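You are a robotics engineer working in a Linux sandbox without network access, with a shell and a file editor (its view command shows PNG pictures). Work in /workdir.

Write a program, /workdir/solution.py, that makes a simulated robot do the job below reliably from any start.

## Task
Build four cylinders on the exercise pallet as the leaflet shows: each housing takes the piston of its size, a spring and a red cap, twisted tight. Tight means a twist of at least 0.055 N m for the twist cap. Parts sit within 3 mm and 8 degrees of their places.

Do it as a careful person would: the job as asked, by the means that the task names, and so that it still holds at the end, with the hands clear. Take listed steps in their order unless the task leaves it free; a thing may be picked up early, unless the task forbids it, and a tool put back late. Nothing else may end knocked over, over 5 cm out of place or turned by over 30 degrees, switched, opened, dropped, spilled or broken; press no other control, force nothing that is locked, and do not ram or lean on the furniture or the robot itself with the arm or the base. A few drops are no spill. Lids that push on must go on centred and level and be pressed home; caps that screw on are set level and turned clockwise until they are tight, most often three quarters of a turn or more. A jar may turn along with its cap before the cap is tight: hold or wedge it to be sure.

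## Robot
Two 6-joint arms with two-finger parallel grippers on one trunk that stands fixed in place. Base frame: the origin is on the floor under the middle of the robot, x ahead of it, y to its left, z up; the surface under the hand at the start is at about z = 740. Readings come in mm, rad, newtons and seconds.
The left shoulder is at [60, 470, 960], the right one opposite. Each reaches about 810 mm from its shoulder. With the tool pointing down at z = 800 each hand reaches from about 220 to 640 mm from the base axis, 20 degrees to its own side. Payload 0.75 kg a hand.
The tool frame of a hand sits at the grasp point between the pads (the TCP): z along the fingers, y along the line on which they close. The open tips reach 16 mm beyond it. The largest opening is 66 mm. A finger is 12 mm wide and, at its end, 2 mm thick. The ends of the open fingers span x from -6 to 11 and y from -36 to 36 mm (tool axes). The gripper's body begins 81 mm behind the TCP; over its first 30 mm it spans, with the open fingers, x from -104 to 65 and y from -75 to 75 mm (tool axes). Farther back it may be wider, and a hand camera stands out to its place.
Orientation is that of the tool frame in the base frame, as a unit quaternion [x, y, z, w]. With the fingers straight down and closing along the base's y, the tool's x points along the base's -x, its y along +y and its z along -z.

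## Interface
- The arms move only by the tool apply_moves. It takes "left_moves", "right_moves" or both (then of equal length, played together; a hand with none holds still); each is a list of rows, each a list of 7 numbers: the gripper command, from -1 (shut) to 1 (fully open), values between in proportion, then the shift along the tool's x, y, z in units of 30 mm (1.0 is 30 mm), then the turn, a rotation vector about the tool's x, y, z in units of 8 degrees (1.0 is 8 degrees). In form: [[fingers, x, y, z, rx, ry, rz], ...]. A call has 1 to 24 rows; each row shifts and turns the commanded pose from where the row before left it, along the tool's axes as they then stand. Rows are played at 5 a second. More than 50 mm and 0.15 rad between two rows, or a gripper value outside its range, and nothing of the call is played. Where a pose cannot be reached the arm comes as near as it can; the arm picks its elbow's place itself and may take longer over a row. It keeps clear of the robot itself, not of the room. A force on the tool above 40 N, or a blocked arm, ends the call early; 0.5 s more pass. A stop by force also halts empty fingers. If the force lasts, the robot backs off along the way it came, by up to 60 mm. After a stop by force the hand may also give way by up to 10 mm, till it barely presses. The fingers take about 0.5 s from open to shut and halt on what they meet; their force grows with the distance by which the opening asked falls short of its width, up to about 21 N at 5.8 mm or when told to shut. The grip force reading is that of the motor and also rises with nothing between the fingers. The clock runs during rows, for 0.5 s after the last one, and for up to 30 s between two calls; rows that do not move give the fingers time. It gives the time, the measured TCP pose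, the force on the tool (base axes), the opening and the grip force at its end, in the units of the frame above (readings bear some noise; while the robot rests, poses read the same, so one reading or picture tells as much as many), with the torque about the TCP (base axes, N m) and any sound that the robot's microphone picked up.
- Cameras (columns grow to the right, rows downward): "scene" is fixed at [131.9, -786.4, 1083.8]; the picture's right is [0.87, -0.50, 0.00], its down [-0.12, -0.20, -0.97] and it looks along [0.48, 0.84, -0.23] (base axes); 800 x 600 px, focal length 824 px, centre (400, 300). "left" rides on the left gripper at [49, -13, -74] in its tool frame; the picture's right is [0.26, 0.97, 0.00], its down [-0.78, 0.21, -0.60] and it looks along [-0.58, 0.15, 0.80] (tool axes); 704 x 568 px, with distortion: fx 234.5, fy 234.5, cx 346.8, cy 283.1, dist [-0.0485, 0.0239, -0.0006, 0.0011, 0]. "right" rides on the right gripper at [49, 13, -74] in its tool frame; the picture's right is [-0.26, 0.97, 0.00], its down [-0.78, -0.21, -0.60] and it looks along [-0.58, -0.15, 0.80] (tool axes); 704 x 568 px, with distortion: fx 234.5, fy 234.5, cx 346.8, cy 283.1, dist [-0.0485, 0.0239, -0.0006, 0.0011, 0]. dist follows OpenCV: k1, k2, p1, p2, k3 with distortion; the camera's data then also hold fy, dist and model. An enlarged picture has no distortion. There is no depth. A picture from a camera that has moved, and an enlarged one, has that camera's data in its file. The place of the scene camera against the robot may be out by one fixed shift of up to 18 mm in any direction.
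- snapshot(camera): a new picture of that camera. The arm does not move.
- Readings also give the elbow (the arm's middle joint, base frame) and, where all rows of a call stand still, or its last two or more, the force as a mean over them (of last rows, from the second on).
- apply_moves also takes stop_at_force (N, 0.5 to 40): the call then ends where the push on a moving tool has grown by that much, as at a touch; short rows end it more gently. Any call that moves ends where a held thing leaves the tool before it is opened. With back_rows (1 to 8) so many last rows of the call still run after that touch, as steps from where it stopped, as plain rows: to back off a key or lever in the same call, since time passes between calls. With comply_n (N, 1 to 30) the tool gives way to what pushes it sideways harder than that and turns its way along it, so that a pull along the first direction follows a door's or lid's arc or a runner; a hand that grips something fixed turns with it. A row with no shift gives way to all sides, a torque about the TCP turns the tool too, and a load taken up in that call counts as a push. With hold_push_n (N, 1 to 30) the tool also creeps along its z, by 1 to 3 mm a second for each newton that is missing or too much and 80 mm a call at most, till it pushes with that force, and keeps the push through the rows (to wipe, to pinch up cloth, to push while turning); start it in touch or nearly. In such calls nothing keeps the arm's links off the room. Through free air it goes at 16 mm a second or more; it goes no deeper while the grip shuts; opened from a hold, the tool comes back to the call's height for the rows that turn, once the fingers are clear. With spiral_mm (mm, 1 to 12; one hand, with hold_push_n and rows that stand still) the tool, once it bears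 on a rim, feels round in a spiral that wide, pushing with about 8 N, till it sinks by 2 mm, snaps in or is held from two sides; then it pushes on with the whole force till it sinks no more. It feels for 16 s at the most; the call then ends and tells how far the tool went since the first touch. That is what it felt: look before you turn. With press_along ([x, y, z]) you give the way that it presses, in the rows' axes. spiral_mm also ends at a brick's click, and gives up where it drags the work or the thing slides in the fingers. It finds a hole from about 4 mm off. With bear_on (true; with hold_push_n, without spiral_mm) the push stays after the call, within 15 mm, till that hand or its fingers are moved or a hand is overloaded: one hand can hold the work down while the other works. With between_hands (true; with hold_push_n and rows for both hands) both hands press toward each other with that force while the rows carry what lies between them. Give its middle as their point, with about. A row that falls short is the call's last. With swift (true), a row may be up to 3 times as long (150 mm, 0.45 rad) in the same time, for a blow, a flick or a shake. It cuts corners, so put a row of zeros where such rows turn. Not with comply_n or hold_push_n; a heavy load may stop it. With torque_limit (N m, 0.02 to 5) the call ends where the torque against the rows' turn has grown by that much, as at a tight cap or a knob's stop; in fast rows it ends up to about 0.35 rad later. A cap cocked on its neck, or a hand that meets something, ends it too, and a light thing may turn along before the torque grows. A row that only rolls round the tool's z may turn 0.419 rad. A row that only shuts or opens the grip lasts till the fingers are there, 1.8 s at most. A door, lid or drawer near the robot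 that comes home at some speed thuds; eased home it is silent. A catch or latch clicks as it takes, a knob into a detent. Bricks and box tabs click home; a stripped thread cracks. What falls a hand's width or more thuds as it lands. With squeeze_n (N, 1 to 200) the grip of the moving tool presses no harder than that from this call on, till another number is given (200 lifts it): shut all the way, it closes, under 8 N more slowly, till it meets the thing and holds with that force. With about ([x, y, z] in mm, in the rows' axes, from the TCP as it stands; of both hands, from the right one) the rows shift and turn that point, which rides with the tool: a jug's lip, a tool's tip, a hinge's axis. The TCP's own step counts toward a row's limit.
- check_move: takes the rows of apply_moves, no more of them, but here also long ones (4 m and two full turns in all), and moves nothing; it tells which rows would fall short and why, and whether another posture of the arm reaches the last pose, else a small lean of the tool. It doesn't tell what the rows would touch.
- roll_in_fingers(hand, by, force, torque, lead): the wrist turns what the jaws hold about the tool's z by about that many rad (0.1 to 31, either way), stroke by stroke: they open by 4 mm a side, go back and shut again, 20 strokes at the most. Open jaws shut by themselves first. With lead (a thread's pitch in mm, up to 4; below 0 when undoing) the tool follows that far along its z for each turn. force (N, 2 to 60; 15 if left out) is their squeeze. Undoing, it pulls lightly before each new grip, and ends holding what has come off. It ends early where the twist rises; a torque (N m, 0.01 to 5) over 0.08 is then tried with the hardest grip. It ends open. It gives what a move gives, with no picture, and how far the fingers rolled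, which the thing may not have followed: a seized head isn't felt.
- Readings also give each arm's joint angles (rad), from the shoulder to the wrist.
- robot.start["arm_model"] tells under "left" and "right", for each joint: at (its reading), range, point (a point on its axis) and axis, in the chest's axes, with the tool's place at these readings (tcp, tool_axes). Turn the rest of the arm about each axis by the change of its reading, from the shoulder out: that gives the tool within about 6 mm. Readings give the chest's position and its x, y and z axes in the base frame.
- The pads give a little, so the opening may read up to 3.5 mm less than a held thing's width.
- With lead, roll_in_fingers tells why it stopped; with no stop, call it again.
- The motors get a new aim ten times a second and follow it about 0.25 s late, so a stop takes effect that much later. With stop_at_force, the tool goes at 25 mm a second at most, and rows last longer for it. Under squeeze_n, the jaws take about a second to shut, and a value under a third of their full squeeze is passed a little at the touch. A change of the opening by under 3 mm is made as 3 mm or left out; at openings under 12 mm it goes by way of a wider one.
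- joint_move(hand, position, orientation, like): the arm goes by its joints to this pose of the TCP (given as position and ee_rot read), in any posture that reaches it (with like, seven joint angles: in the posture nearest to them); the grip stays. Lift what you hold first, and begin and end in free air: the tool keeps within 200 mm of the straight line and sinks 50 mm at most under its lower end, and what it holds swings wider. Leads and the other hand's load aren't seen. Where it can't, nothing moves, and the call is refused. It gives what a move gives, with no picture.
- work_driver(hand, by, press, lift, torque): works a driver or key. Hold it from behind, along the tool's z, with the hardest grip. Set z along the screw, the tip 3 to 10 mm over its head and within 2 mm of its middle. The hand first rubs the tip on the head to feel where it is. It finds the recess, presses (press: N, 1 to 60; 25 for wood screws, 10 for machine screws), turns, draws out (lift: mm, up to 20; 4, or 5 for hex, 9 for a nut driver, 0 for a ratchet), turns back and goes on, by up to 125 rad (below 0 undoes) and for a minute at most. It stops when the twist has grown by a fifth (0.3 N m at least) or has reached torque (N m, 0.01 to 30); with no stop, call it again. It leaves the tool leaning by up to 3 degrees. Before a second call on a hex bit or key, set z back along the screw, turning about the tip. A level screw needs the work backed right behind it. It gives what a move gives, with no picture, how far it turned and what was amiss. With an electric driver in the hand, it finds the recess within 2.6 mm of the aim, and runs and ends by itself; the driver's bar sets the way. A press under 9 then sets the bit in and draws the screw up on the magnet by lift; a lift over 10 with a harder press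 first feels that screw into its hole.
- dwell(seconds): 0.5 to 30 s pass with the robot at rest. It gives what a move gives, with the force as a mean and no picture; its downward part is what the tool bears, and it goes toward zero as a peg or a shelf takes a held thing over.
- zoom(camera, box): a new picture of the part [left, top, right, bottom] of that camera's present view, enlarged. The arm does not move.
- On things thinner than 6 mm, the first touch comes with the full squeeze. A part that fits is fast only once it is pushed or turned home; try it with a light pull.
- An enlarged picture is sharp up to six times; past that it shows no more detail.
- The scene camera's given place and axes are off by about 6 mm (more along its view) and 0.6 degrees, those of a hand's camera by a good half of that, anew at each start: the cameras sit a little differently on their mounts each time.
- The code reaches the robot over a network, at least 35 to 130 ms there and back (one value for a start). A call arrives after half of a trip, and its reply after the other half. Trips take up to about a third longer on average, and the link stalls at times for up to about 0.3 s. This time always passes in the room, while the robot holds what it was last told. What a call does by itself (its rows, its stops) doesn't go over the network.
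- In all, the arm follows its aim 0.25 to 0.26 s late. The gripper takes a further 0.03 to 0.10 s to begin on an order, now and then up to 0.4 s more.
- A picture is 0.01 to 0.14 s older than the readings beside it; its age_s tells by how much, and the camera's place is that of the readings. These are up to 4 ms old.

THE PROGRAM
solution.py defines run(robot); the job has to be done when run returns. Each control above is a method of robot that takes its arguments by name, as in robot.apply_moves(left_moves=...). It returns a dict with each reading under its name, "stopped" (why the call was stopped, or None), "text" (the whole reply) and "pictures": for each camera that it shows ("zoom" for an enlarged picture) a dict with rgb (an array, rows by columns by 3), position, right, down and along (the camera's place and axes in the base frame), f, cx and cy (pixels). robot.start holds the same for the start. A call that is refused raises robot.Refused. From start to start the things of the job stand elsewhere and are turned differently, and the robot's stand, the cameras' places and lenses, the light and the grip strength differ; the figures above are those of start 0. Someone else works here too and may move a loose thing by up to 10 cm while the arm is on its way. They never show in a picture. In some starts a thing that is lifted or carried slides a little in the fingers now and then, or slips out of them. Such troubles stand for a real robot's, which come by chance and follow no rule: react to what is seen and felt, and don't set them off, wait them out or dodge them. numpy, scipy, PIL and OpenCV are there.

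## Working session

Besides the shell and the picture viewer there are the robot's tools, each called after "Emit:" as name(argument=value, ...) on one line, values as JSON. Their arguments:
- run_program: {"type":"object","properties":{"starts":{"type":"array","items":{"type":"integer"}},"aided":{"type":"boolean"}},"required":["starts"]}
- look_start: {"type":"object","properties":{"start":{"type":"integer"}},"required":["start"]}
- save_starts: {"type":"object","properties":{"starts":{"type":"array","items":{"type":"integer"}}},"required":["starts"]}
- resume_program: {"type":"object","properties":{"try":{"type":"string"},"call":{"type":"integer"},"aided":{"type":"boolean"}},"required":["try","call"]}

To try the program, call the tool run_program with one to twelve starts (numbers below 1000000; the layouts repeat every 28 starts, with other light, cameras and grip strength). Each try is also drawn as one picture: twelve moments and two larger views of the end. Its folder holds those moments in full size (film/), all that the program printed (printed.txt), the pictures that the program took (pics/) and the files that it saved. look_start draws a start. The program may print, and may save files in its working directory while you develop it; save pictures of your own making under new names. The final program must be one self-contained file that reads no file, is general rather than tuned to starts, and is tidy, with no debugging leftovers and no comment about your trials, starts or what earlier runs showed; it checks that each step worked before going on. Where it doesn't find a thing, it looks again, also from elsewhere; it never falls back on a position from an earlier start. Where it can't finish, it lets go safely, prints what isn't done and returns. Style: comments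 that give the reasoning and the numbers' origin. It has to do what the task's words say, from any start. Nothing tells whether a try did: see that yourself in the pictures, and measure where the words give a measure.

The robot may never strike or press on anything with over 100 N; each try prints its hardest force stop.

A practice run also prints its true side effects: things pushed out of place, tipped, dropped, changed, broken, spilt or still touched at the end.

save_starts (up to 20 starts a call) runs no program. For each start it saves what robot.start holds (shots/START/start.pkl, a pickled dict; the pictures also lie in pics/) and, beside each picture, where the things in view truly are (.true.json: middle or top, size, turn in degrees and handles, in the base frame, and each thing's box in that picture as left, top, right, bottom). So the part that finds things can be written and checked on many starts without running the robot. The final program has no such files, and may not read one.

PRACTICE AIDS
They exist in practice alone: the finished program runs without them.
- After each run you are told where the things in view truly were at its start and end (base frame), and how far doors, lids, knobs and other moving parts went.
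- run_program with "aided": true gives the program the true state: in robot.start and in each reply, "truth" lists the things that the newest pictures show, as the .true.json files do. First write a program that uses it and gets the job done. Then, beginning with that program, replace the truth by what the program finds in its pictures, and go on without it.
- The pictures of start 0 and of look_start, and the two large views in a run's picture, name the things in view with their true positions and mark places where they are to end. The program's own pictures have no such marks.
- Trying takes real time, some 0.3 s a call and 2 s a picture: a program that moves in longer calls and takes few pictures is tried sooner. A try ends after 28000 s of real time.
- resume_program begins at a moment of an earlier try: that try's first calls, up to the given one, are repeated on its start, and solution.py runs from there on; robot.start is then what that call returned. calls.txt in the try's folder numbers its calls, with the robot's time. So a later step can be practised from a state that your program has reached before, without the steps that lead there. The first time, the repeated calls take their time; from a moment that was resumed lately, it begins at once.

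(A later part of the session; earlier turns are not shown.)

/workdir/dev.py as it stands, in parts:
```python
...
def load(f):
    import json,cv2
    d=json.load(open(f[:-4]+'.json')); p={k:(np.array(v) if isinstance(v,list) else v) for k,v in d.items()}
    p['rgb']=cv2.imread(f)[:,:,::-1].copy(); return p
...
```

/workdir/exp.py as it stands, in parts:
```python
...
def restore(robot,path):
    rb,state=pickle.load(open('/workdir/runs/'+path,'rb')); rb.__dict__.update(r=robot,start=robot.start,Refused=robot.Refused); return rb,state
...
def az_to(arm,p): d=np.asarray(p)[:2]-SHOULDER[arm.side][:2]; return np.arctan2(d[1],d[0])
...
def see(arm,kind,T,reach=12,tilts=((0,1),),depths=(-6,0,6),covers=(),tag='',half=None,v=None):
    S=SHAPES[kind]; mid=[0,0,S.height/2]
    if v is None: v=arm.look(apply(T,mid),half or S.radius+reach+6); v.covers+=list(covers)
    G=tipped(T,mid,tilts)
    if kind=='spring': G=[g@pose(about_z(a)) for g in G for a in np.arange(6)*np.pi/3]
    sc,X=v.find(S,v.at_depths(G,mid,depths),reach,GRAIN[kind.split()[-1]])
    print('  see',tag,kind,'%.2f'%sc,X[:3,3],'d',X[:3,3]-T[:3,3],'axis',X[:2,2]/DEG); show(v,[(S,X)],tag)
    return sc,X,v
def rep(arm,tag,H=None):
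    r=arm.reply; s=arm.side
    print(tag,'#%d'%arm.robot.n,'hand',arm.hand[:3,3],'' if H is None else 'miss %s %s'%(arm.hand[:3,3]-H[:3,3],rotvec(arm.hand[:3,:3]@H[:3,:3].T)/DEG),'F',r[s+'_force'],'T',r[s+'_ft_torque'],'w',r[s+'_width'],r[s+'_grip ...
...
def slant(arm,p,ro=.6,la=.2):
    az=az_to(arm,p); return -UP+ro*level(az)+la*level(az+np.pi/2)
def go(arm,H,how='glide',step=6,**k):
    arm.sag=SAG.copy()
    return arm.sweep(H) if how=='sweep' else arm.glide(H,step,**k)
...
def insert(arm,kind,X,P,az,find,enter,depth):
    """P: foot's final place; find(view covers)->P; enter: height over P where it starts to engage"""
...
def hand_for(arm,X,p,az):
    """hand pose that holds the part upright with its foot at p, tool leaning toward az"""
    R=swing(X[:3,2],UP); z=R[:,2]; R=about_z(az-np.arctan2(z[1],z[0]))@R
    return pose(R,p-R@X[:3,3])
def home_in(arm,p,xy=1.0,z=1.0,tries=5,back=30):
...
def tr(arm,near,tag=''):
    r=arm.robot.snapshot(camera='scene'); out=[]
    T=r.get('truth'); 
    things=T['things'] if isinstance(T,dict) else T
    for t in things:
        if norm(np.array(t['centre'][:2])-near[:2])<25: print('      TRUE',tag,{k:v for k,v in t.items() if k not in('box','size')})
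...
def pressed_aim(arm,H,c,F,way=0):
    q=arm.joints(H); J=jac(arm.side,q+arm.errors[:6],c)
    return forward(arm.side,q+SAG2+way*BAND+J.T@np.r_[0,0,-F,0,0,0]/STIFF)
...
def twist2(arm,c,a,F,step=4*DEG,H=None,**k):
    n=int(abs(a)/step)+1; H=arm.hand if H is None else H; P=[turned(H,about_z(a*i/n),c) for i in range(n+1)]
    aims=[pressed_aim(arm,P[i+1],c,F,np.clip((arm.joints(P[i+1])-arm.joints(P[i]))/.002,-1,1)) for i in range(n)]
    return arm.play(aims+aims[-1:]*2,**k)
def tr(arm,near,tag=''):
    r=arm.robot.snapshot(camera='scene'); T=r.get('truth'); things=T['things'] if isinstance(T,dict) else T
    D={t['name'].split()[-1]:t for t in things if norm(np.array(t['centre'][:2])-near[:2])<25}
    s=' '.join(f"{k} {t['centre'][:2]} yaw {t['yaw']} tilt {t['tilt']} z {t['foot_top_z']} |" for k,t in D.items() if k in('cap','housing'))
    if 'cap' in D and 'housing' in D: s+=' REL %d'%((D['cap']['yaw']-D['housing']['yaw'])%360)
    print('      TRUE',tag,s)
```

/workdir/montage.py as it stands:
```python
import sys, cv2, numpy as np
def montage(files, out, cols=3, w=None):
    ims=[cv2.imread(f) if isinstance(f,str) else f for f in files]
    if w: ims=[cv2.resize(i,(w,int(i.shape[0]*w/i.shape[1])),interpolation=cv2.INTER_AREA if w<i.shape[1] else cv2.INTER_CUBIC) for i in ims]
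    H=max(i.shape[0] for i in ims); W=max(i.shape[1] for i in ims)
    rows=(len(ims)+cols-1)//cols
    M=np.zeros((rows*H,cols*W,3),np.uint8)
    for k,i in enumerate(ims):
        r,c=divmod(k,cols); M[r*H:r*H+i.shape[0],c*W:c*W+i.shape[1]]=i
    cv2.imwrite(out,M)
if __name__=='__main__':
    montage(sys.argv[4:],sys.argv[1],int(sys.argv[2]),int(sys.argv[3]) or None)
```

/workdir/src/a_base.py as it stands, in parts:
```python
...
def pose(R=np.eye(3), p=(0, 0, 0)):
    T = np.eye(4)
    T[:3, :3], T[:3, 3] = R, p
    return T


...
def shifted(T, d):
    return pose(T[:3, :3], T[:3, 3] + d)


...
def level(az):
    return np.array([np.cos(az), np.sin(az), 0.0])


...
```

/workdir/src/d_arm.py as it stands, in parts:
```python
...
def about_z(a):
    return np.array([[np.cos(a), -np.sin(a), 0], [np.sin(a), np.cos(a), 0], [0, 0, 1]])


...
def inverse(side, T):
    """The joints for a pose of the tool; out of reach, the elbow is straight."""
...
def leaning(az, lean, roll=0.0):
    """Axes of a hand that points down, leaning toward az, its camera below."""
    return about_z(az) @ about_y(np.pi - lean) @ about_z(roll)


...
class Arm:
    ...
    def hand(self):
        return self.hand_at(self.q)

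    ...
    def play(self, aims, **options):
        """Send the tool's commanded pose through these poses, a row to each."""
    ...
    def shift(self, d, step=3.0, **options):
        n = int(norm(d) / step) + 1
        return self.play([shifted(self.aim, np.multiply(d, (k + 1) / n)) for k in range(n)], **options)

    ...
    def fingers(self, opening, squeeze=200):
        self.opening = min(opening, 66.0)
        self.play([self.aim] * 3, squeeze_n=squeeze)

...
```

Emit:
resume_program(try="026_start26", call=136, aided=true)

```text
start 26: the program ran to its end; ended at 312 s after 83 calls; force stops 2, the hardest at 42 N; side effects: cy cap is still touched; picture: runs/030_start26/film.png
truly, at the start (base frame, mm): narrow housing middle [600.0, 300.0, 760.0], turned -179.0 degrees; narrow piston middle [486.0, 313.0, 760.0], turned 21.0 degrees; piston spring middle [540.0, -155.0, 756.0], turned 30.0 degrees; wide housing middle [600.0, 168.0, 760.0], turned 167.0 degrees; wide piston middle [478.0, 186.0, 760.0], turned -10.0 degrees; piston spring middle [560.0, -365.0, 756.0], turned 165.0 degrees; wide housing middle [631.0, 399.0, 760.0], turned 124.0 degrees; wide piston middle [472.0, 395.0, 760.0], turned -10.0 degrees; piston spring middle [489.0, -248.0, 756.0], turned -163.0 degrees; wide housing middle [459.0, 251.0, 759.0], turned 5.0 degrees; wide piston middle [551.0, 247.0, 760.0], turned 45.0 degrees; piston spring middle [420.0, -209.0, 748.0], turned 55.0 degrees; twist cap middle [610.0, -126.0, 762.0], turned -90.0 degrees; twist cap middle [610.0, -195.0, 762.0], turned -65.0 degrees; twist cap middle [610.0, -265.0, 762.0], turned -40.0 degrees; twist cap middle [610.0, -334.0, 762.0], turned -15.0 degrees
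truly, at the end (base frame, mm): narrow housing middle [600.0, 300.0, 760.0], turned -179.0 degrees; narrow piston middle [486.0, 313.0, 760.0], turned 21.0 degrees; wide housing middle [464.0, 0.0, 801.0], turned 65.0 degrees; wide piston middle [478.0, 186.0, 760.0], turned -10.0 degrees; piston spring middle [560.0, -365.0, 756.0], turned 164.0 degrees; wide housing middle [631.0, 399.0, 760.0], turned 124.0 degrees; wide piston middle [472.0, 395.0, 760.0], turned -10.0 degrees; wide housing middle [459.0, 251.0, 759.0], turned 5.0 degrees; wide piston middle [464.0, 0.0, 804.0], turned -57.0 degrees; piston spring middle [420.0, -209.0, 748.0], turned 55.0 degrees; twist cap middle [464.0, 0.0, 814.0], turned -177.0 degrees; twist cap middle [610.0, -195.0, 762.0], turned -65.0 degrees; twist cap middle [610.0, -265.0, 762.0], turned -40.0 degrees; twist cap middle [610.0, -334.0, 762.0], turned -15.0 degrees; exercise pallet middle [521.0, 35.0, 772.0], turned -90.0 degrees; pallet fixture middle [520.0, 35.0, 755.0], turned -90.0 degrees
| REL 118
twist #189 hand [466.54  -4.66 818.53] miss [ 1.96 -1.8  -3.07] [ 1.04  1.48 -1.02] F [-1.4, -4.1, 19.8] T [-0.12, -0.25, 0.14] w 28.2 0.0 
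      TRUE  housing [465.0, 0.0] yaw 97.0 tilt 1 z [788.0, 814.0] | cap [466.0, 0.0] yaw -145.0 tilt 1 z [809.0, 818.0] | REL 118
   home 0 [ 0.67 -2.28 15.1 ]
   home 1 [-1.54  0.88  2.  ]
   home 2 [-0.43  1.2  -0.27]
   home 3 [ 2.08 -0.98  0.12]
   home 4 [ 1.37 -0.38  0.12]
press 30 #199 hand [462.71  -2.81 818.12] miss [ 0.93 -2.37 -3.48] [-2.15 -1.57  0.98] F [-3.4, -0.9, 30.6] T [0.22, 0.44, -0.1] w 28.2 0.0 
      TRUE  housing [464.0, 0.0] yaw 99.0 tilt 1 z [788.0, 814.0] | cap [464.0, 0.0] yaw -143.0 tilt 1 z [809.0, 818.0] | REL 118
twist #201 hand [464.62  -4.79 817.49] miss [ 1.17 -3.45 -4.1 ] [-0.58  0.21  0.09] F [1.6, -0.5, 35.9] T [-0.21, 0.34, 0.12] w 28.4 0.4 
      TRUE  housing [465.0, 2.0] yaw 89.0 tilt 0 z [788.0, 814.0] | cap [465.0, 2.0] yaw -154.0 tilt 0 z [810.0, 818.0] | REL 117
STOP stopped in row 8 (right hand): the force on the tool passed its limit at 40 N (the readings are from after the stop); the commanded pose is now the measured one
twist #203 hand [465.33  -5.1  818.53] miss [ 0.75 -2.24 -3.07] [ 2.6   3.58 -0.13] F [-1.4, -0.2, 5.7] T [-0.12, 0.14, 0.02] w 29.2 1.5 
      TRUE  housing [465.0, 2.0] yaw 82.0 tilt 2 z [789.0, 815.0] | cap [465.0, 3.0] yaw -161.0 tilt 3 z [810.0, 820.0] | REL 117
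   home 0 [ 3.38 -2.35 14.62]
   home 1 [-1.87  1.12  1.88]
   home 2 [-2.7   0.02  1.21]
   home 3 [-0.88  0.8  -1.09]
press 30 #212 hand [460.49   0.14 818.28] miss [-1.29  0.58 -3.32] [-1.39 -1.94  1.18] F [-3.7, -2.3, 33.4] T [0.18, 0.5, -0.02] w 28.2 0.1 
      TRUE  housing [464.0, 0.0] yaw 85.0 tilt 1 z [788.0, 814.0] | cap [463.0, 0.0] yaw -157.0 tilt 1 z [809.0, 818.0] | REL 118
STOP stopped in row 3 (right hand): the force on the tool passed its limit at 42 N (the readings are from after the stop); the commanded pose is now the measured one
twist #214 hand [461.42  -0.72 821.52] miss [-2.02  0.62 -0.07] [-1.74 -1.68 23.95] F [-5.3, -6.2, 0.4] T [0.03, -0.18, -0.03] w 28.2 0.0 
      TRUE  housing [464.0, 0.0] yaw 84.0 tilt 0 z [789.0, 814.0] | cap [464.0, 0.0] yaw -158.0 tilt 0 z [810.0, 818.0] | REL 118
twist #216 hand [467.65  -4.95 817.75] miss [ 3.07 -2.09 -3.85] [ 1.88  2.14 -0.85] F [-1.5, -5.9, 35.5] T [-0.23, -0.31, 0.16] w 28.1 0.2 
      TRUE  housing [465.0, 0.0] yaw 65.0 tilt 1 z [788.0, 814.0] | cap [465.0, -1.0] yaw -178.0 tilt 2 z [809.0, 819.0] | REL 117
```

```bash
cd /workdir; grep -v home runs/030_start26/printed.txt | head -32| cut -c1-200;  python3 montage.py v/m.png 3 420 runs/030_start26/x0[1-6]*.jpg
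```

```text
down #137 hand [461.63  -2.58 815.66]  F [-4.7, -4.3, 5.1] T [-0.22, 0.08, 0.06] w 38.4 21.3 
      TRUE  housing [465.0, 1.0] yaw 147.0 tilt 0 z [789.0, 814.0] | cap [465.0, 1.0] yaw -50.0 tilt 0 z [811.0, 819.0] | REL 163
open #140 hand [461.61  -2.79 815.83]  F [-3.1, -3.7, 0.4] T [0.12, -0.11, -0.09] w 50.3 0.1 
      TRUE  housing [465.0, 0.0] yaw 149.0 tilt 0 z [789.0, 814.0] | cap [465.0, 0.0] yaw -48.0 tilt 0 z [811.0, 819.0] | REL 163
  see on cap 0.86 [460.59  -4.65 811.07] d [0.9  0.7  0.43] axis [-0.22 -0.1 ]
      TRUE  housing [465.0, 0.0] yaw 149.0 tilt 0 z [789.0, 814.0] | cap [465.0, 0.0] yaw -48.0 tilt 0 z [811.0, 819.0] | REL 163
CHECKPOINT capon 144
press 10 #148 hand [463.15  -3.87 819.98] miss [ 1.37 -3.43 -1.62] [-0.6  -0.29  0.58] F [-4.9, -3.0, 10.8] T [0.02, 0.07, -0.02] w 28.6 0.2 
      TRUE  housing [466.0, 0.0] yaw 149.0 tilt 0 z [789.0, 814.0] | cap [465.0, 0.0] yaw -48.0 tilt 0 z [810.0, 819.0] | REL 163
twist #150 hand [462.92  -3.17 819.35] miss [-0.53 -1.83 -2.25] [-0.02  0.2   0.32] F [0.1, 1.2, 11.8] T [-0.2, 0.23, 0.01] w 28.4 0.1 
      TRUE  housing [466.0, 1.0] yaw 148.0 tilt 0 z [789.0, 814.0] | cap [466.0, 1.0] yaw -72.0 tilt 0 z [810.0, 818.0] | REL 140
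twist #152 hand [464.2   -3.04 820.16] miss [-0.38 -0.18 -1.44] [ 0.73  0.78 -0.64] F [-2.2, -4.2, 10.5] T [0.11, -0.09, 0.05] w 28.4 0.4 
      TRUE  housing [465.0, 1.0] yaw 147.0 tilt 0 z [789.0, 814.0] | cap [465.0, 1.0] yaw -92.0 tilt 0 z [810.0, 818.0] | REL 121
press 10 #160 hand [462.31  -4.75 819.72] miss [ 0.53 -4.31 -1.87] [-0.76 -0.53  0.66] F [-3.2, -2.5, 8.1] T [0.09, 0.05, -0.02] w 28.6 0.2 
      TRUE  housing [465.0, 0.0] yaw 147.0 tilt 0 z [789.0, 814.0] | cap [465.0, 0.0] yaw -91.0 tilt 0 z [810.0, 818.0] | REL 122
twist #162 hand [464.04  -3.5  819.9 ] miss [ 0.59 -2.16 -1.69] [-0.09 -0.01  0.1 ] F [1.8, 3.5, 9.3] T [-0.09, 0.17, 0.03] w 28.2 0.1 
      TRUE  housing [465.0, 1.0] yaw 138.0 tilt 0 z [789.0, 814.0] | cap [465.0, 1.0] yaw -105.0 tilt 0 z [810.0, 818.0] | REL 117
twist #164 hand [467.07  -4.54 819.29] miss [ 2.49 -1.68 -2.31] [ 0.6   0.53 -0.59] F [-2.2, -4.4, 10.3] T [0.02, -0.16, 0.1] w 28.4 0.2 
      TRUE  housing [466.0, 0.0] yaw 131.0 tilt 0 z [789.0, 814.0] | cap [466.0, 0.0] yaw -112.0 tilt 0 z [810.0, 818.0] | REL 117
press 20 #174 hand [461.06  -1.92 818.54] miss [-0.72 -1.47 -3.05] [-1.38 -0.81  0.85] F [-0.7, 0.3, 21.5] T [-0.06, 0.45, 0.01] w 28.6 0.1 
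      TRUE  housing [465.0, 0.0] yaw 132.0 tilt 1 z [788.0, 814.0] | cap [465.0, 0.0] yaw -111.0 tilt 1 z [810.0, 818.0] | REL 117
twist #176 hand [462.98  -2.98 818.7 ] miss [-0.47 -1.64 -2.9 ] [-0.4   0.03  0.21] F [2.2, 3.2, 20.9] T [-0.17, 0.23, 0.01] w 28.4 0.1 
      TRUE  housing [466.0, 1.0] yaw 126.0 tilt 0 z [789.0, 814.0] | cap [465.0, 1.0] yaw -116.0 tilt 0 z [810.0, 818.0] | REL 118
twist #178 hand [465.16  -4.69 818.05] miss [ 0.58 -1.84 -3.55] [ 0.95  1.74 -1.16] F [-0.6, -4.1, 21.1] T [-0.05, -0.15, 0.04] w 28.2 0.1 
      TRUE  housing [465.0, 0.0] yaw 114.0 tilt 1 z [788.0, 814.0] | cap [465.0, 0.0] yaw -128.0 tilt 1 z [809.0, 818.0] | REL 118
press 20 #185 hand [461.61  -2.39 819.91] miss [-0.17 -1.95 -1.69] [-1.28 -0.86  0.8 ] F [-5.2, -3.4, 21.1] T [0.08, 0.28, -0.04] w 28.4 0.3 
      TRUE  housing [465.0, 0.0] yaw 115.0 tilt 1 z [788.0, 814.0] | cap [465.0, 0.0] yaw -127.0 tilt 1 z [810.0, 818.0] | REL 118
twist #187 hand [464.03  -3.51 818.85] miss [ 0.59 -2.17 -2.74] [-0.28  0.04  0.25] F [1.5, 0.0, 20.5] T [-0.13, 0.24, 0.05] w 28.4 0.2 
      TRUE  housing [466.0, 1.0] yaw 111.0 tilt 0 z [789.0, 814.0] | cap [466.0, 1.0] yaw -131.0 tilt 0 z [810.0, 818.0] | REL 118
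twist #189 hand [466.54  -4.66 818.53] miss [ 1.96 -1.8  -3.07] [ 1.04  1.48 -1.02] F [-1.4, -4.1, 19.8] T [-0.12, -0.25, 0.14] w 28.2 0.0 
      TRUE  housing [465.0, 0.0] yaw 97.0 tilt 1 z [788.0, 814.0] | cap [466.0, 0.0] yaw -145.0 tilt 1 z [809.0, 818.0] | REL 118
press 30 #199 hand [462.71  -2.81 818.12] miss [ 0.93 -2.37 -3.48] [-2.15 -1.57  0.98] F [-3.4, -0.9, 30.6] T [0.22, 0.44, -0.1] w 28.2 0.0 
```

View /workdir/v/m.png

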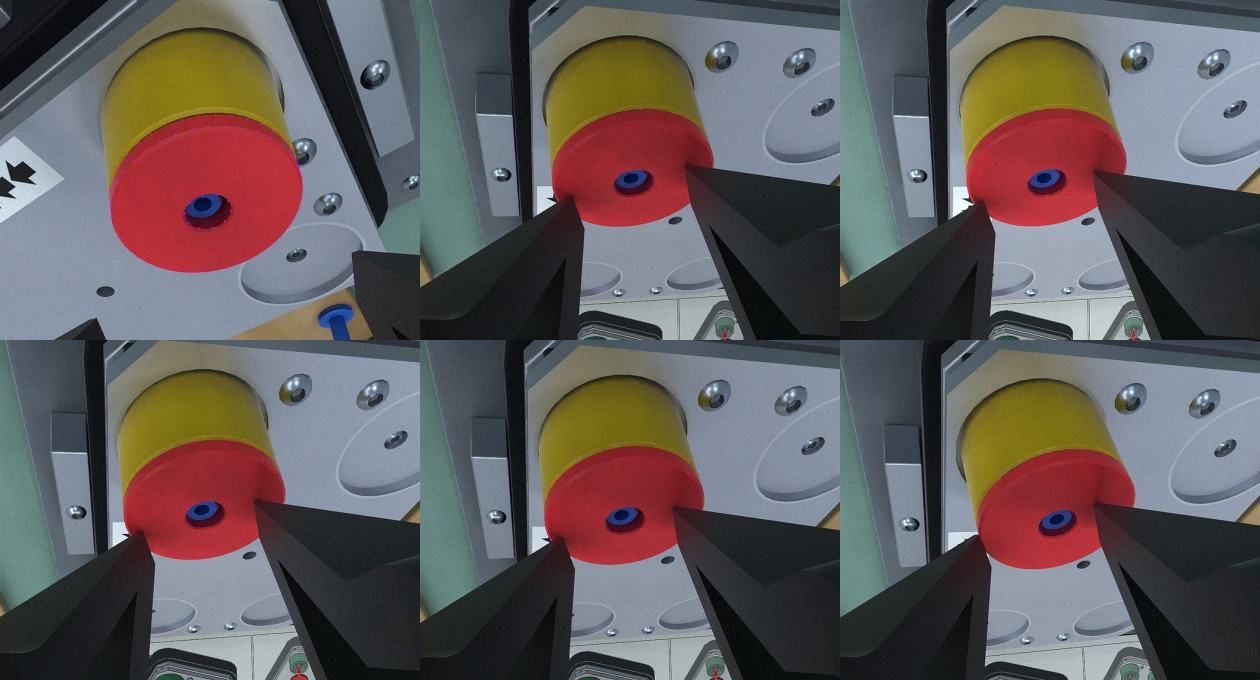

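```bash
cd /workdir; cat > solution.py <<'EOF'
import sys; sys.path.insert(0,'/workdir')
from exp import *
def run(robot):
    rb,(arms,pal,obs,Th,X)=restore(robot,'022_start26/ck_cap.pkl'); A=arms['right']; L=arms['left']
    P=Th[:3,3]+UP*20.6; az=az_to(A,P)-15*DEG; d=slant(A,P); S=SHAPES['cap']
    H=hand_for(A,X,P+UP*7,az)
    go(A,shifted(A.hand,UP*60),step=8)
    go(A,shifted(H,-d*40+UP*10),'sweep'); go(A,shifted(H,-d*15))
    home_in(A,P+UP*7+A.hand[:3,3]-(A.hand@X)[:3,3],.7,1.5,8); tr(A,P)
    A.shift(-UP*11,2); rep(A,'down'); tr(A,P)
    A.shift(UP*3); A.fingers(50); rep(A,'open'); tr(A,P)
    go(A,shifted(A.hand,UP*20)); sc,T,v=see(A,'cap',pose(p=P+UP),6,tag='on'); tr(A,P)
    c=T[:3,3]+UP*8; az=az_to(A,c)
    for F,lim in ((12,0),(12,0),(12,0),(25,.02),(25,.04),(25,.06),(25,.08),(25,.11),(0,.02),(0,.04)):
        R=leaning(az+25*DEG,30*DEG); H=pose(R,c-R@[5.05,0,0]+UP*(F==0)*10); d=slant(A,c)
        A.opening=30
        go(A,shifted(H,-d*20),'sweep'); go(A,shifted(H,-d*10)); home_in(A,H[:3,3]+UP*2,1.5,2)
        A.play([pressed_aim(A,H,c,F*t) for t in (.1,.25,.5,.75,1,1,1)]); rep(A,'press %d %.2f'%(F,lim),H); tr(A,P)
        twist2(A,c,-50*DEG,F,H=H,**({'torque_limit':lim} if lim else {})); rep(A,'twist',H); tr(A,P)
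        print([k for k in A.reply if not k.startswith(('left','right','chest'))])
        H=A.hand
        A.play([pressed_aim(A,H,c,F*t*(not A.reply['stopped'])) for t in (.5,0)]+[pressed_aim(A,shifted(H,UP*z),c,0) for z in (8,16,16)])
        sc,T,v=see(A,'cap',T,6,tag='on')
EOF
```

```text
(no output)
```

Emit:
resume_program(try="022_start26", call=127, aided=true)

```text
start 26: the program ran to its end; ended at 334 s after 113 calls; force stops 0; side effects: none; picture: runs/031_start26/film.png
truly, at the start (base frame, mm): narrow housing middle [600.0, 300.0, 760.0], turned -179.0 degrees; narrow piston middle [486.0, 313.0, 760.0], turned 21.0 degrees; piston spring middle [540.0, -155.0, 756.0], turned 30.0 degrees; wide housing middle [600.0, 168.0, 760.0], turned 167.0 degrees; wide piston middle [478.0, 186.0, 760.0], turned -10.0 degrees; piston spring middle [560.0, -365.0, 756.0], turned 165.0 degrees; wide housing middle [631.0, 399.0, 760.0], turned 124.0 degrees; wide piston middle [472.0, 395.0, 760.0], turned -10.0 degrees; piston spring middle [489.0, -248.0, 756.0], turned -163.0 degrees; wide housing middle [459.0, 251.0, 759.0], turned 5.0 degrees; wide piston middle [551.0, 247.0, 760.0], turned 45.0 degrees; piston spring middle [420.0, -209.0, 748.0], turned 55.0 degrees; twist cap middle [610.0, -126.0, 762.0], turned -90.0 degrees; twist cap middle [610.0, -195.0, 762.0], turned -65.0 degrees; twist cap middle [610.0, -265.0, 762.0], turned -40.0 degrees; twist cap middle [610.0, -334.0, 762.0], turned -15.0 degrees
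truly, at the end (base frame, mm): narrow housing middle [600.0, 300.0, 760.0], turned -179.0 degrees; narrow piston middle [486.0, 313.0, 760.0], turned 21.0 degrees; piston spring middle [465.0, 2.0, 804.0], turned -26.0 degrees; wide housing middle [465.0, 1.0, 801.0], turned 120.0 degrees; wide piston middle [478.0, 186.0, 760.0], turned -10.0 degrees; piston spring middle [560.0, -365.0, 756.0], turned 164.0 degrees; wide housing middle [631.0, 399.0, 760.0], turned 124.0 degrees; wide piston middle [472.0, 395.0, 760.0], turned -10.0 degrees; wide housing middle [459.0, 251.0, 759.0], turned 5.0 degrees; wide piston middle [465.0, 2.0, 804.0], turned -24.0 degrees; piston spring middle [420.0, -209.0, 748.0], turned 55.0 degrees; twist cap middle [494.0, -74.0, 748.0], turned 171.0 degrees; twist cap middle [610.0, -195.0, 762.0], turned -65.0 degrees; twist cap middle [610.0, -265.0, 762.0], turned -40.0 degrees; twist cap middle [610.0, -334.0, 762.0], turned -15.0 degrees; exercise pallet middle [521.0, 35.0, 772.0], turned -90.0 degrees
que grew by the amount asked; the commanded pose is now the measured one
twist #205 hand [462.94   6.08 818.25] miss [-0.36  1.58 -6.89] [-1.38  0.08 -0.95] F [-6.3, -5.8, 0.5] T [0.0, -0.17, 0.0] w 30.3 0.1 
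      TRUE  housing [466.0, 0.0] yaw 119.0 tilt 0 z [789.0, 814.0] |
['stopped', 'text', 'time_s', 'stopped in row 3 (right hand)', 'truth', 'pictures']
  see on cap 0.44 [464.     1.11 801.37] d [ 0.25 -0.03  0.34] axis [-1.39  2.38]
   home 0 [-0.65 -1.66 -3.35]
   home 1 [-0.05  0.08  8.11]
   home 2 [0.83 0.69 4.05]
   home 3 [ 0.55 -0.45  0.19]
press 25 0.11 #215 hand [467.75   4.16 812.59] miss [  4.44  -0.35 -12.55] [-1.54 -0.98  1.88] F [-7.4, -4.6, 33.0] T [0.06, -0.4, -0.09] w 29.6 0.1 
      TRUE  housing [466.0, 1.0] yaw 121.0 tilt 4 z [788.0, 817.0] |
STOP stopped in row 3 (right hand): the torque grew by the amount asked; the commanded pose is now the measured one
twist #217 hand [467.92   5.57 816.98] miss [ 4.62  1.07 -8.15] [-1.81 -1.83  0.54] F [-6.2, -6.4, 0.4] T [0.02, -0.11, -0.02] w 30.4 0.1 
      TRUE  housing [466.0, 0.0] yaw 123.0 tilt 0 z [789.0, 814.0] |
['stopped', 'text', 'time_s', 'stopped in row 3 (right hand)', 'truth', 'pictures']
  see on cap 0.44 [463.21   1.56 800.64] d [-0.78  0.45 -0.73] axis [ 1.49 -2.06]
   home 0 [1.07 0.08 3.65]
   home 1 [-0.74  0.21 -1.78]
press 0 0.02 #225 hand [472.24   6.47 829.68] miss [ 8.93  1.96 -5.45] [ 1.07  0.68 -1.28] F [-5.8, -4.9, 1.0] T [0.05, -0.12, -0.05] w 30.3 0.0 
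      TRUE  housing [465.0, 0.0] yaw 122.0 tilt 0 z [789.0, 814.0] |
twist #227 hand [478.43   3.93 825.91] miss [15.12 -0.58 -9.23] [  0.55   1.01 -51.39] F [-1.5, -2.2, 1.6] T [-0.07, 0.08, -0.03] w 30.3 0.0 
      TRUE  housing [465.0, 0.0] yaw 122.0 tilt 0 z [789.0, 814.0] |
['stopped', 'text', 'time_s', 'truth', 'pictures']
  see on cap 0.47 [461.79  -4.21 805.68] d [-1.42 -5.76  5.04] axis [1.73 0.53]
   home 0 [ 0.95 -1.34  2.51]
   home 1 [-0.28  1.11 -1.53]
press 0 0.04 #235 hand [474.82   6.82 828.19] miss [11.51  2.31 -6.95] [ 1.03  0.63 -1.11] F [-6.6, -6.1, 1.1] T [0.12, -0.09, -0.09] w 30.3 0.1 
      TRUE  housing [465.0, 0.0] yaw 122.0 tilt 0 z [789.0, 814.0] |
twist #237 hand [476.46   3.87 826.27] miss [13.15 -0.63 -8.87] [  0.85   1.27 -51.05] F [-4.7, -7.6, 0.4] T [0.16, -0.03, 0.03] w 30.3 0.0 
      TRUE  housing [465.0, 1.0] yaw 120.0 tilt 0 z [789.0, 814.0] |
['stopped', 'text', 'time_s', 'truth', 'pictures']
  see on cap 0.50 [462.7   -3.21 805.37] d [ 0.9   0.99 -0.31] axis [1.44 0.64]
```

```bash
cd /workdir; grep -v "home\|^\[" runs/031_start26/printed.txt | head -44| cut -c1-200; grep "^\[" runs/031_start26/printed.txt | sort | uniq -c
```

```text
      TRUE  housing [464.0, -1.0] yaw 148.0 tilt 0 z [789.0, 814.0] | cap [465.0, 1.0] yaw -91.0 tilt 3 z [814.0, 826.0] | REL 121
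down #134 hand [463.28   1.13 819.34]  F [0.0, -0.2, 4.5] T [-0.17, 0.16, -0.09] w 38.2 20.9 
      TRUE  housing [464.0, 0.0] yaw 148.0 tilt 0 z [789.0, 814.0] | cap [466.0, 5.0] yaw -90.0 tilt 5 z [812.0, 824.0] | REL 122
open #137 hand [462.58   0.09 818.07]  F [-1.4, -2.0, 1.8] T [0.08, -0.08, 0.07] w 50.3 0.0 
      TRUE  housing [464.0, 0.0] yaw 148.0 tilt 0 z [789.0, 814.0] | cap [466.0, 5.0] yaw -90.0 tilt 4 z [812.0, 824.0] | REL 122
  see on cap 0.86 [462.13   0.29 814.61] d [1.59 4.93 4.35] axis [-1.59 -3.39]
      TRUE  housing [464.0, 0.0] yaw 148.0 tilt 0 z [789.0, 814.0] | cap [466.0, 5.0] yaw -90.0 tilt 4 z [812.0, 824.0] | REL 122
press 12 0.00 #145 hand [463.55   1.18 823.12] miss [ 0.24 -3.33 -2.02] [-0.93 -0.83  0.79] F [-3.4, -2.8, 9.8] T [0.13, 0.0, -0.07] w 30.4 0.1 
      TRUE  housing [464.0, -1.0] yaw 149.0 tilt 0 z [789.0, 814.0] | cap [466.0, 4.0] yaw -90.0 tilt 4 z [812.0, 823.0] | REL 121
twist #147 hand [466.63   0.7  822.54] miss [ 3.32 -3.81 -2.59] [  0.33   1.35 -51.26] F [-0.9, -3.8, 12.2] T [0.11, -0.01, 0.04] w 30.4 0.5 
      TRUE  housing [464.0, 1.0] yaw 136.0 tilt 0 z [789.0, 814.0] | cap [469.0, 7.0] yaw -126.0 tilt 4 z [812.0, 823.0] | REL 98
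  see on cap 0.83 [465.48   2.48 814.77] d [3.34 2.19 0.16] axis [-0.29 -0.1 ]
press 12 0.00 #155 hand [463.95   0.55 822.35] miss [ 0.65 -3.96 -2.79] [-1.17 -0.87  0.73] F [-4.2, -3.8, 12.1] T [0.09, -0.11, -0.06] w 30.3 0.1 
      TRUE  housing [465.0, 1.0] yaw 136.0 tilt 0 z [789.0, 814.0] | cap [470.0, 7.0] yaw -125.0 tilt 5 z [812.0, 823.0] | REL 99
twist #157 hand [468.23  -1.59 822.16] miss [ 4.92 -6.09 -2.98] [  0.07   1.36 -50.85] F [-0.9, -5.0, 11.3] T [0.02, -0.11, 0.07] w 30.4 0.0 
      TRUE  housing [464.0, 1.0] yaw 131.0 tilt 0 z [789.0, 814.0] | cap [473.0, 3.0] yaw -165.0 tilt 5 z [811.0, 824.0] | REL 64
  see on cap 0.85 [468.6   -0.98 814.86] d [ 3.12 -3.47  0.09] axis [-0.23 -0.  ]
press 12 0.00 #164 hand [464.87  -0.05 822.71] miss [ 1.56 -4.55 -2.42] [-1.26 -1.08  1.  ] F [-4.7, -3.3, 10.7] T [0.06, -0.22, -0.05] w 30.3 0.0 
      TRUE  housing [465.0, 0.0] yaw 131.0 tilt 4 z [788.0, 817.0] | cap [475.0, 2.0] yaw -164.0 tilt 5 z [812.0, 825.0] | REL 65
twist #166 hand [469.71  -1.53 823.23] miss [ 6.4  -6.04 -1.91] [  0.14   0.86 -50.62] F [1.4, -2.2, 9.9] T [0.05, -0.11, 0.09] w 30.1 0.1 
      TRUE  housing [464.0, -1.0] yaw 128.0 tilt 3 z [788.0, 816.0] | cap [469.0, -4.0] yaw -174.0 tilt 4 z [813.0, 824.0] | REL 58
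  see on cap 0.35 [456.7  -11.59 818.83] d [-11.9  -10.61   3.96] axis [3.89 8.22]
press 25 0.02 #173 hand [467.57  -6.75 814.23] miss [  4.26 -11.26 -10.91] [-3.15 -1.37  1.08] F [-2.4, -3.7, 20.5] T [0.07, 0.08, 0.01] w 32.3 4.4 
      TRUE  housing [464.0, 1.0] yaw 123.0 tilt 0 z [789.0, 814.0] | cap [476.0, -11.0] yaw -163.0 tilt 55 z [793.0, 844.0] | REL 74
STOP stopped in row 3 (right hand): the torque grew by the amount asked; the commanded pose is now the measured one
twist #175 hand [467.49  -8.4  816.82] miss [  4.18 -12.91  -8.31] [-2.59 -0.51 -4.7 ] F [-6.0, -6.3, 0.9] T [0.04, -0.14, 0.01] w 30.4 0.0 
      TRUE  housing [464.0, 1.0] yaw 123.0 tilt 0 z [789.0, 814.0] | cap [482.0, -12.0] yaw -139.0 tilt 62 z [785.0, 836.0] | REL 98
  see on cap 0.31 [458.62 -10.46 818.69] d [ 1.92  1.13 -0.13] axis [5.08 6.44]
press 25 0.04 #182 hand [463.11   0.27 813.47] miss [ -0.2   -4.23 -11.67] [-2.82 -1.89  2.47] F [-4.8, -3.5, 23.7] T [-0.02, -0.33, -0.06] w 30.1 0.0 
      TRUE  housing [465.0, 0.0] yaw 123.0 tilt 2 z [788.0, 815.0] |
STOP stopped in row 3 (right hand): the torque grew by the amount asked; the commanded pose is now the measured one
twist #184 hand [463.9    0.53 815.6 ] miss [ 0.6  -3.98 -9.54] [-2.55 -2.15 -0.79] F [-6.3, -5.6, -0.1] T [0.04, -0.15, -0.01] w 30.3 0.1 
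      TRUE  housing [465.0, 1.0] yaw 122.0 tilt 0 z [789.0, 814.0] |
  see on cap 0.39 [459.17  -5.85 806.79] d [  0.55   4.61 -11.91] axis [2.83 6.52]
press 25 0.06 #194 hand [464.44   1.7  813.07] miss [  1.13  -2.81 -12.07] [-2.5  -1.43  2.36] F [1.0, 3.1, 26.0] T [-0.1, -0.16, 0.01] w 29.9 0.1 
      TRUE  housing [465.0, -1.0] yaw 124.0 tilt 1 z [788.0, 814.0] |
STOP stopped in row 3 (right hand): the torque grew by the amount asked; the commanded pose is now the measured one
twist #196 hand [463.86   2.75 816.75] miss [ 0.56 -1.75 -8.38] [-2.34 -2.01  0.67] F [-5.6, -5.5, 0.4] T [0.06, -0.15, 0.02] w 30.3 0.1 
      TRUE  housing [465.0, 0.0] yaw 121.0 tilt 0 z [789.0, 814.0] |
  see on cap 0.42 [463.74   1.14 801.03] d [ 4.57  6.99 -5.75] axis [-1.76  2.72]
press 25 0.08 #203 hand [463.51   5.55 813.52] miss [  0.21   1.04 -11.62] [-1.53  0.46  0.23] F [-5.3, -4.6, 31.5] T [0.26, 0.53, -0.12] w 29.9 0.0 
      TRUE  housing [466.0, 1.0] yaw 119.0 tilt 1 z [788.0, 815.0] |
STOP stopped in row 3 (right hand): the torque grew by the amount asked; the commanded pose is now the measured one
twist #205 hand [462.94   6.08 818.25] miss [-0.36  1.58 -6.89] [-1.38  0.08 -0.95] F [-6.3, -5.8, 0.5] T [0.0, -0.17, 0.0] w 30.3 0.1 
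      5 ['stopped', 'text', 'time_s', 'stopped in row 3 (right hand)', 'truth', 'pictures']
      5 ['stopped', 'text', 'time_s', 'truth', 'pictures']
```

```bash
cd /workdir; cat > solution.py <<'EOF'
import sys; sys.path.insert(0,'/workdir')
from exp import *
def run(robot):
    rb,(arms,pal,obs,Th)=restore(robot,'020_start26/ck_spring.pkl'); A=arms['right']; L=arms['left']
    log=[]
    for A,p,lean in ((A,[462,-3,860],30),(L,[574,65,860],40)):
        az=az_to(A,p); H=pose(leaning(az+.1,lean*DEG),p); d=slant(A,p)
        go(A,shifted(H,-d*40),'sweep'); go(A,shifted(H,-d*15)); A.shift(d*15)
        for name,u,n in (('rad',level(az),9),('lat',level(az+np.pi/2),6),('ver',-UP,12)):
            p0=A.hand[:3,3]; out=[]
            for s in [1]*4+[-1]*(4+n)+[1]*(n+2):
                A.play([shifted(A.aim,u*s*(1.5 if name=='ver' else 1))]); out.append(about_z(-az)@(A.hand[:3,3]-p0)); log.append((A.side,name,A.aim.copy(),A.q.copy()))
            out=np.array(out); print(A.side,name)
            for i in range(3): print('  ','rlz'[i],' '.join('%4.1f'%x for x in out[:,i]))
        go(A,pose(leaning(0,0),[330,330*(1 if A.side=='left' else -1),900]),'sweep')
    pickle.dump(log,open('hyst.pkl','wb'))
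EOF
```

```text
(no output)
```

Emit:
resume_program(try="020_start26", call=118)

```text
start 26: the program ran to its end; ended at 318 s after 176 calls; force stops 0; side effects: none; picture: runs/032_start26/film.png
truly, at the start (base frame, mm): narrow housing middle [600.0, 300.0, 760.0], turned -179.0 degrees; narrow piston middle [486.0, 313.0, 760.0], turned 21.0 degrees; piston spring middle [540.0, -155.0, 756.0], turned 30.0 degrees; wide housing middle [600.0, 168.0, 760.0], turned 167.0 degrees; wide piston middle [478.0, 186.0, 760.0], turned -10.0 degrees; piston spring middle [560.0, -365.0, 756.0], turned 165.0 degrees; wide housing middle [631.0, 399.0, 760.0], turned 124.0 degrees; wide piston middle [472.0, 395.0, 760.0], turned -10.0 degrees; piston spring middle [489.0, -248.0, 756.0], turned -163.0 degrees; wide housing middle [459.0, 251.0, 759.0], turned 5.0 degrees; wide piston middle [551.0, 247.0, 760.0], turned 45.0 degrees; piston spring middle [420.0, -209.0, 748.0], turned 55.0 degrees; twist cap middle [610.0, -126.0, 762.0], turned -90.0 degrees; twist cap middle [610.0, -195.0, 762.0], turned -65.0 degrees; twist cap middle [610.0, -265.0, 762.0], turned -40.0 degrees; twist cap middle [610.0, -334.0, 762.0], turned -15.0 degrees
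truly, at the end (base frame, mm): narrow housing middle [600.0, 300.0, 760.0], turned -179.0 degrees; narrow piston middle [486.0, 313.0, 760.0], turned 21.0 degrees; piston spring middle [465.0, 1.0, 804.0], turned 45.0 degrees; wide housing middle [465.0, 0.0, 801.0], turned 146.0 degrees; wide piston middle [478.0, 186.0, 760.0], turned -10.0 degrees; piston spring middle [560.0, -365.0, 756.0], turned 164.0 degrees; wide housing middle [631.0, 399.0, 760.0], turned 124.0 degrees; wide piston middle [472.0, 395.0, 760.0], turned -10.0 degrees; piston spring middle [489.0, -248.0, 756.0], turned -163.0 degrees; wide housing middle [459.0, 251.0, 759.0], turned 5.0 degrees; wide piston middle [465.0, 0.0, 804.0], turned 24.0 degrees; piston spring middle [420.0, -209.0, 748.0], turned 55.0 degrees; twist cap middle [610.0, -126.0, 762.0], turned -90.0 degrees; twist cap middle [610.0, -195.0, 762.0], turned -65.0 degrees; twist cap middle [610.0, -265.0, 762.0], turned -40.0 degrees; twist cap middle [610.0, -334.0, 762.0], turned -15.0 degrees
 0.6  0.6  0.6  0.6  1.0  1.7  1.7  1.6  1.6  2.0  2.2  2.2  2.2  2.2  2.1  2.2  2.0  2.0  2.1  1.7  1.7  1.7
   z -0.6  0.3  1.0 -0.9 -0.3 -0.9 -1.7 -4.9 -6.9 -9.9 -12.8 -16.4 -16.4 -16.7 -16.4 -15.8 -16.0 -16.0 -16.0 -15.1 -13.4 -11.0 -7.1 -7.1 -5.7 -3.0 -3.0 -0.1
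right lat
   r  0.4  0.7  1.4  1.1  1.0  1.6  1.6  1.6  1.6  1.2  2.1  2.1  2.1  2.2  2.2  1.9  2.1  1.9  1.9  1.8  2.1  2.1
   l -0.0  0.5  2.9  3.7  3.7  3.7  3.7  2.9  0.5 -0.9 -0.5 -1.5 -3.9 -3.7 -3.7 -3.7 -3.9 -3.8 -2.2 -0.9 -0.9  0.5
   z  0.6  0.2  0.4  0.2 -0.7  0.3  0.3  0.3  0.3 -2.4 -1.2 -1.2 -1.2 -1.2 -1.2 -1.3 -1.2 -1.3 -1.4 -1.4 -1.3 -1.3
right ver
   r  0.3  1.1  1.1  1.4  0.8  0.8  0.3 -0.2 -0.8 -1.5 -2.3 -2.6 -2.6 -3.2 -3.2 -4.1 -4.7 -4.6 -3.9 -4.8 -4.3 -4.3 -4.3 -3.5 -2.0 -0.9 -1.1  0.1 -0.8 -0.5  0.0  0.6  1.7  2.4
   l -0.0 -0.1 -0.1  1.7  1.7  2.4  2.5  2.3  2.4  2.5  2.5  2.6  2.6  2.7  2.7  2.6  2.5  2.5  2.2  2.2  2.2  2.2  2.2  2.2  2.0  1.9  2.3  2.2  2.2  2.2  2.2  2.1  2.2  2.1
   z  0.2  0.6  0.6 -0.9 -1.9 -1.9 -3.0 -3.4 -3.7 -3.2 -3.7 -3.9 -3.2 -3.2 -3.2 -3.7 -2.3 -1.6 -0.2 -0.7 -0.1 -0.1 -0.1  0.3  1.1  3.4  3.1  3.7  2.5  2.7  3.0  1.6  2.3  2.3
left rad
   r  1.8  1.8  3.9  5.2  5.2  5.2  4.4  3.6  1.7  0.5 -2.2 -3.1 -3.8 -4.7 -5.2 -5.7 -7.2 -7.1 -7.1 -7.1 -6.3 -5.1 -2.6 -2.8 -0.9  0.6  2.0  2.4
   l -0.0 -0.0 -0.1 -0.4 -0.4 -0.5 -0.5 -0.3 -0.1 -0.1  0.0 -0.0 -0.1 -0.1 -0.1 -0.1  0.1  0.1  0.1  2.1  2.1  1.9  1.8  1.8  1.7  1.7  1.8  1.5
   z  1.1 -1.2  0.9  1.4  1.4  1.4  0.1 -1.9 -4.8 -6.8 -11.1 -11.7 -12.8 -13.4 -12.7 -11.6 -12.7 -11.7 -11.7 -11.7 -10.3 -8.1 -4.2 -4.4 -1.5  1.4  2.1 -0.2
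left lat
   r  1.2  1.4  1.4  1.3  1.3  1.3  1.8  1.5  1.6  1.6  1.1  1.5  1.6  1.6  1.6  1.6  1.6  1.6  1.5  1.9  1.4  1.4
   l -0.3 -0.4  1.1  2.8  2.8  2.8  3.1  2.4 -0.1  0.3  0.4 -2.3 -3.7 -4.2 -6.2 -6.6 -4.7 -4.0 -3.3 -1.7 -2.0 -0.4
   z  1.8  2.2  2.1  2.1  2.1  2.1  2.8  0.8  0.9  1.0  0.6  1.2  1.3  1.4  1.4  1.3  1.3  1.3  1.2  0.6 -0.1 -0.1
left ver
   r -0.0  0.7  1.5  2.0  1.7  1.2  1.2  0.4  0.2 -0.8 -1.8 -1.5 -2.5 -2.6 -2.9 -3.1 -3.0 -3.0 -3.7 -2.8 -2.8 -2.5 -2.2 -1.7 -0.7  0.1  0.9  1.4  1.6  2.4  1.6  2.0  2.5  2.6
   l  1.8  1.7  1.7  1.6  1.6  1.7  1.7  1.8  1.9  1.6  1.8  1.4  1.4  2.3  2.2  2.2  2.1  2.1  2.2  2.1  2.1  2.1  2.2  2.3  2.1  2.0  2.5  2.4  2.5  2.3  2.4  2.9  2.8  2.9
   z -0.0  0.6  1.2  1.6 -0.4 -0.8 -0.8 -1.4 -1.6 -2.4 -3.2 -2.7 -3.5 -2.7 -2.9 -3.1 -2.5 -1.7 -1.3  1.1  1.1  1.3  1.5  2.0  2.7  5.1  5.8  6.2  6.4  7.0  5.6  5.7  6.1  4.1
```

```bash
cd /workdir; head -12 runs/032_start26/printed.txt
```

```text
right rad
   r  2.4  4.0  5.4  6.6  7.0  6.6  6.2  4.2  2.9  1.1 -0.7 -2.7 -2.7 -3.0 -3.8 -5.3 -6.1 -6.1 -6.1 -5.9 -4.5 -3.1 -0.6 -0.6  0.2  2.1  2.1  3.7
   l -0.1 -0.1  0.7  0.7  0.7  0.7  0.6  0.6  0.6  0.6  1.0  1.7  1.7  1.6  1.6  2.0  2.2  2.2  2.2  2.2  2.1  2.2  2.0  2.0  2.1  1.7  1.7  1.7
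   z -0.6  0.3  1.0 -0.9 -0.3 -0.9 -1.7 -4.9 -6.9 -9.9 -12.8 -16.4 -16.4 -16.7 -16.4 -15.8 -16.0 -16.0 -16.0 -15.1 -13.4 -11.0 -7.1 -7.1 -5.7 -3.0 -3.0 -0.1
right lat
   r  0.4  0.7  1.4  1.1  1.0  1.6  1.6  1.6  1.6  1.2  2.1  2.1  2.1  2.2  2.2  1.9  2.1  1.9  1.9  1.8  2.1  2.1
   l -0.0  0.5  2.9  3.7  3.7  3.7  3.7  2.9  0.5 -0.9 -0.5 -1.5 -3.9 -3.7 -3.7 -3.7 -3.9 -3.8 -2.2 -0.9 -0.9  0.5
   z  0.6  0.2  0.4  0.2 -0.7  0.3  0.3  0.3  0.3 -2.4 -1.2 -1.2 -1.2 -1.2 -1.2 -1.3 -1.2 -1.3 -1.4 -1.4 -1.3 -1.3
right ver
   r  0.3  1.1  1.1  1.4  0.8  0.8  0.3 -0.2 -0.8 -1.5 -2.3 -2.6 -2.6 -3.2 -3.2 -4.1 -4.7 -4.6 -3.9 -4.8 -4.3 -4.3 -4.3 -3.5 -2.0 -0.9 -1.1  0.1 -0.8 -0.5  0.0  0.6  1.7  2.4
   l -0.0 -0.1 -0.1  1.7  1.7  2.4  2.5  2.3  2.4  2.5  2.5  2.6  2.6  2.7  2.7  2.6  2.5  2.5  2.2  2.2  2.2  2.2  2.2  2.2  2.0  1.9  2.3  2.2  2.2  2.2  2.2  2.1  2.2  2.1
   z  0.2  0.6  0.6 -0.9 -1.9 -1.9 -3.0 -3.4 -3.7 -3.2 -3.7 -3.9 -3.2 -3.2 -3.2 -3.7 -2.3 -1.6 -0.2 -0.7 -0.1 -0.1 -0.1  0.3  1.1  3.4  3.1  3.7  2.5  2.7  3.0  1.6  2.3  2.3
```

```bash
cd /workdir; cat > t21.py <<'EOF'
import sys,pickle; sys.path.insert(0,'src')
from d_arm import *
log=pickle.load(open('runs/032_start26/hyst.pkl','rb'))
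for side in ('right',):
  for name,js in (('rad',(1,2,4)),('lat',(0,3,5)),('ver',(1,2,4))):
    A=np.array([inverse(s,a) for s,n,a,q in log if s==side and n==name]); Q=np.array([q for s,n,a,q in log if s==side and n==name])
    print(side,name)
    for j in js:
        print(' a%d'%(j+1),' '.join('%4.0f'%x for x in (A[:,j]-Q[0,j])*1e3))
        print(' q%d'%(j+1),' '.join('%4.0f'%x for x in (Q[:,j]-Q[0,j])*1e3))
EOF
python3 t21.py
```

```text
right rad
 a2    9   13   16   20   16   13    9    6    2   -1   -5   -8  -12  -15  -18  -22  -25  -22  -18  -15  -12   -8   -5   -1    2    6    9   13
 q2    0    3    6   14   14   14   14   14   14   14   14   14   14   12    9    3    2    2    2    0    0    0    0    0    0    0    0    0
 a3   -9  -15  -22  -28  -22  -15   -9   -2    4   10   17   23   29   35   41   47   53   47   41   35   29   23   17   10    4   -2   -9  -15
 q3    0   -8  -15  -22  -24  -22  -20  -10   -4    4   14   26   26   30   34   44   46   46   46   46   42   34   22   22   18   10   10    2
 a5   -6   -3   -0    3   -0   -3   -6   -9  -11  -14  -17  -20  -23  -25  -28  -31  -34  -31  -28  -25  -23  -20  -17  -14  -11   -9   -6   -3
 q5    0    2    5    6    6    6    3    0   -3   -7  -12  -21  -21  -25  -27  -30  -30  -30  -30  -30  -30  -25  -19  -19  -16  -15  -15   -9
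right lat
 a1    7    8   10   12   10    8    7    5    3    1   -1   -3   -5   -7   -5   -3   -1    1    3    5    7    8
 q1    0    2    6    8    8    8    8    6    2   -1   -1   -3   -7   -7   -7   -7   -7   -7   -4   -1   -1    2
 a4   -9  -11  -12  -14  -12  -11   -9   -7   -5   -4   -2   -0    1    3    1   -0   -2   -4   -5   -7   -9  -11
 q4    0   -3   -6   -8   -8   -8   -8   -6   -3    0    3    3    6    8    8    8    6    6    5    0    0   -3
 a6    6    9   12   15   12    9    6    3    0   -3   -6   -9  -12  -15  -12   -9   -6   -3    0    3    6    9
 q6    0    5    7   12   12   12    9    7    0   -3   -6   -9  -14  -17  -17  -17  -12  -12   -9   -3   -2    3
right ver
 a2    5    7    9   11    9    7    5    3    2   -0   -2   -4   -6   -8  -10  -12  -13  -15  -17  -19  -17  -15  -13  -12  -10   -8   -6   -4   -2   -0    2    3    5    7
 q2    0    0    0    3    3    3    5    5    5    3    3    3    3    3    3    3    0    0    0    0    0    0    0    0    0   -3   -3   -3   -3   -3   -3    0    0    0
 a3   -3   -1    1    2    1   -1   -3   -4   -6   -8  -10  -12  -13  -15  -17  -19  -21  -23  -25  -27  -25  -23  -21  -19  -17  -15  -13  -12  -10   -8   -6   -4   -3   -1
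 q3    0    0    0    0    3    3    3    3    3    3    3    3    0   -2   -2   -2   -2   -4   -9   -9  -10  -10  -10  -10  -10  -10   -9   -9   -6   -6   -6   -6   -6   -4
 a5    0   -3   -7  -11   -7   -3    0    4    8   11   15   19   23   26   30   34   38   41   45   49   45   41   38   34   30   26   23   19   15   11    8    4    0   -3
 q5    0   -4   -4   -7   -9   -9   -7   -4   -1    3    7    9   13   19   19   24   28   33   36   40   40   40   40   36   28   24   22   16   16   15   12    7    1   -4
```

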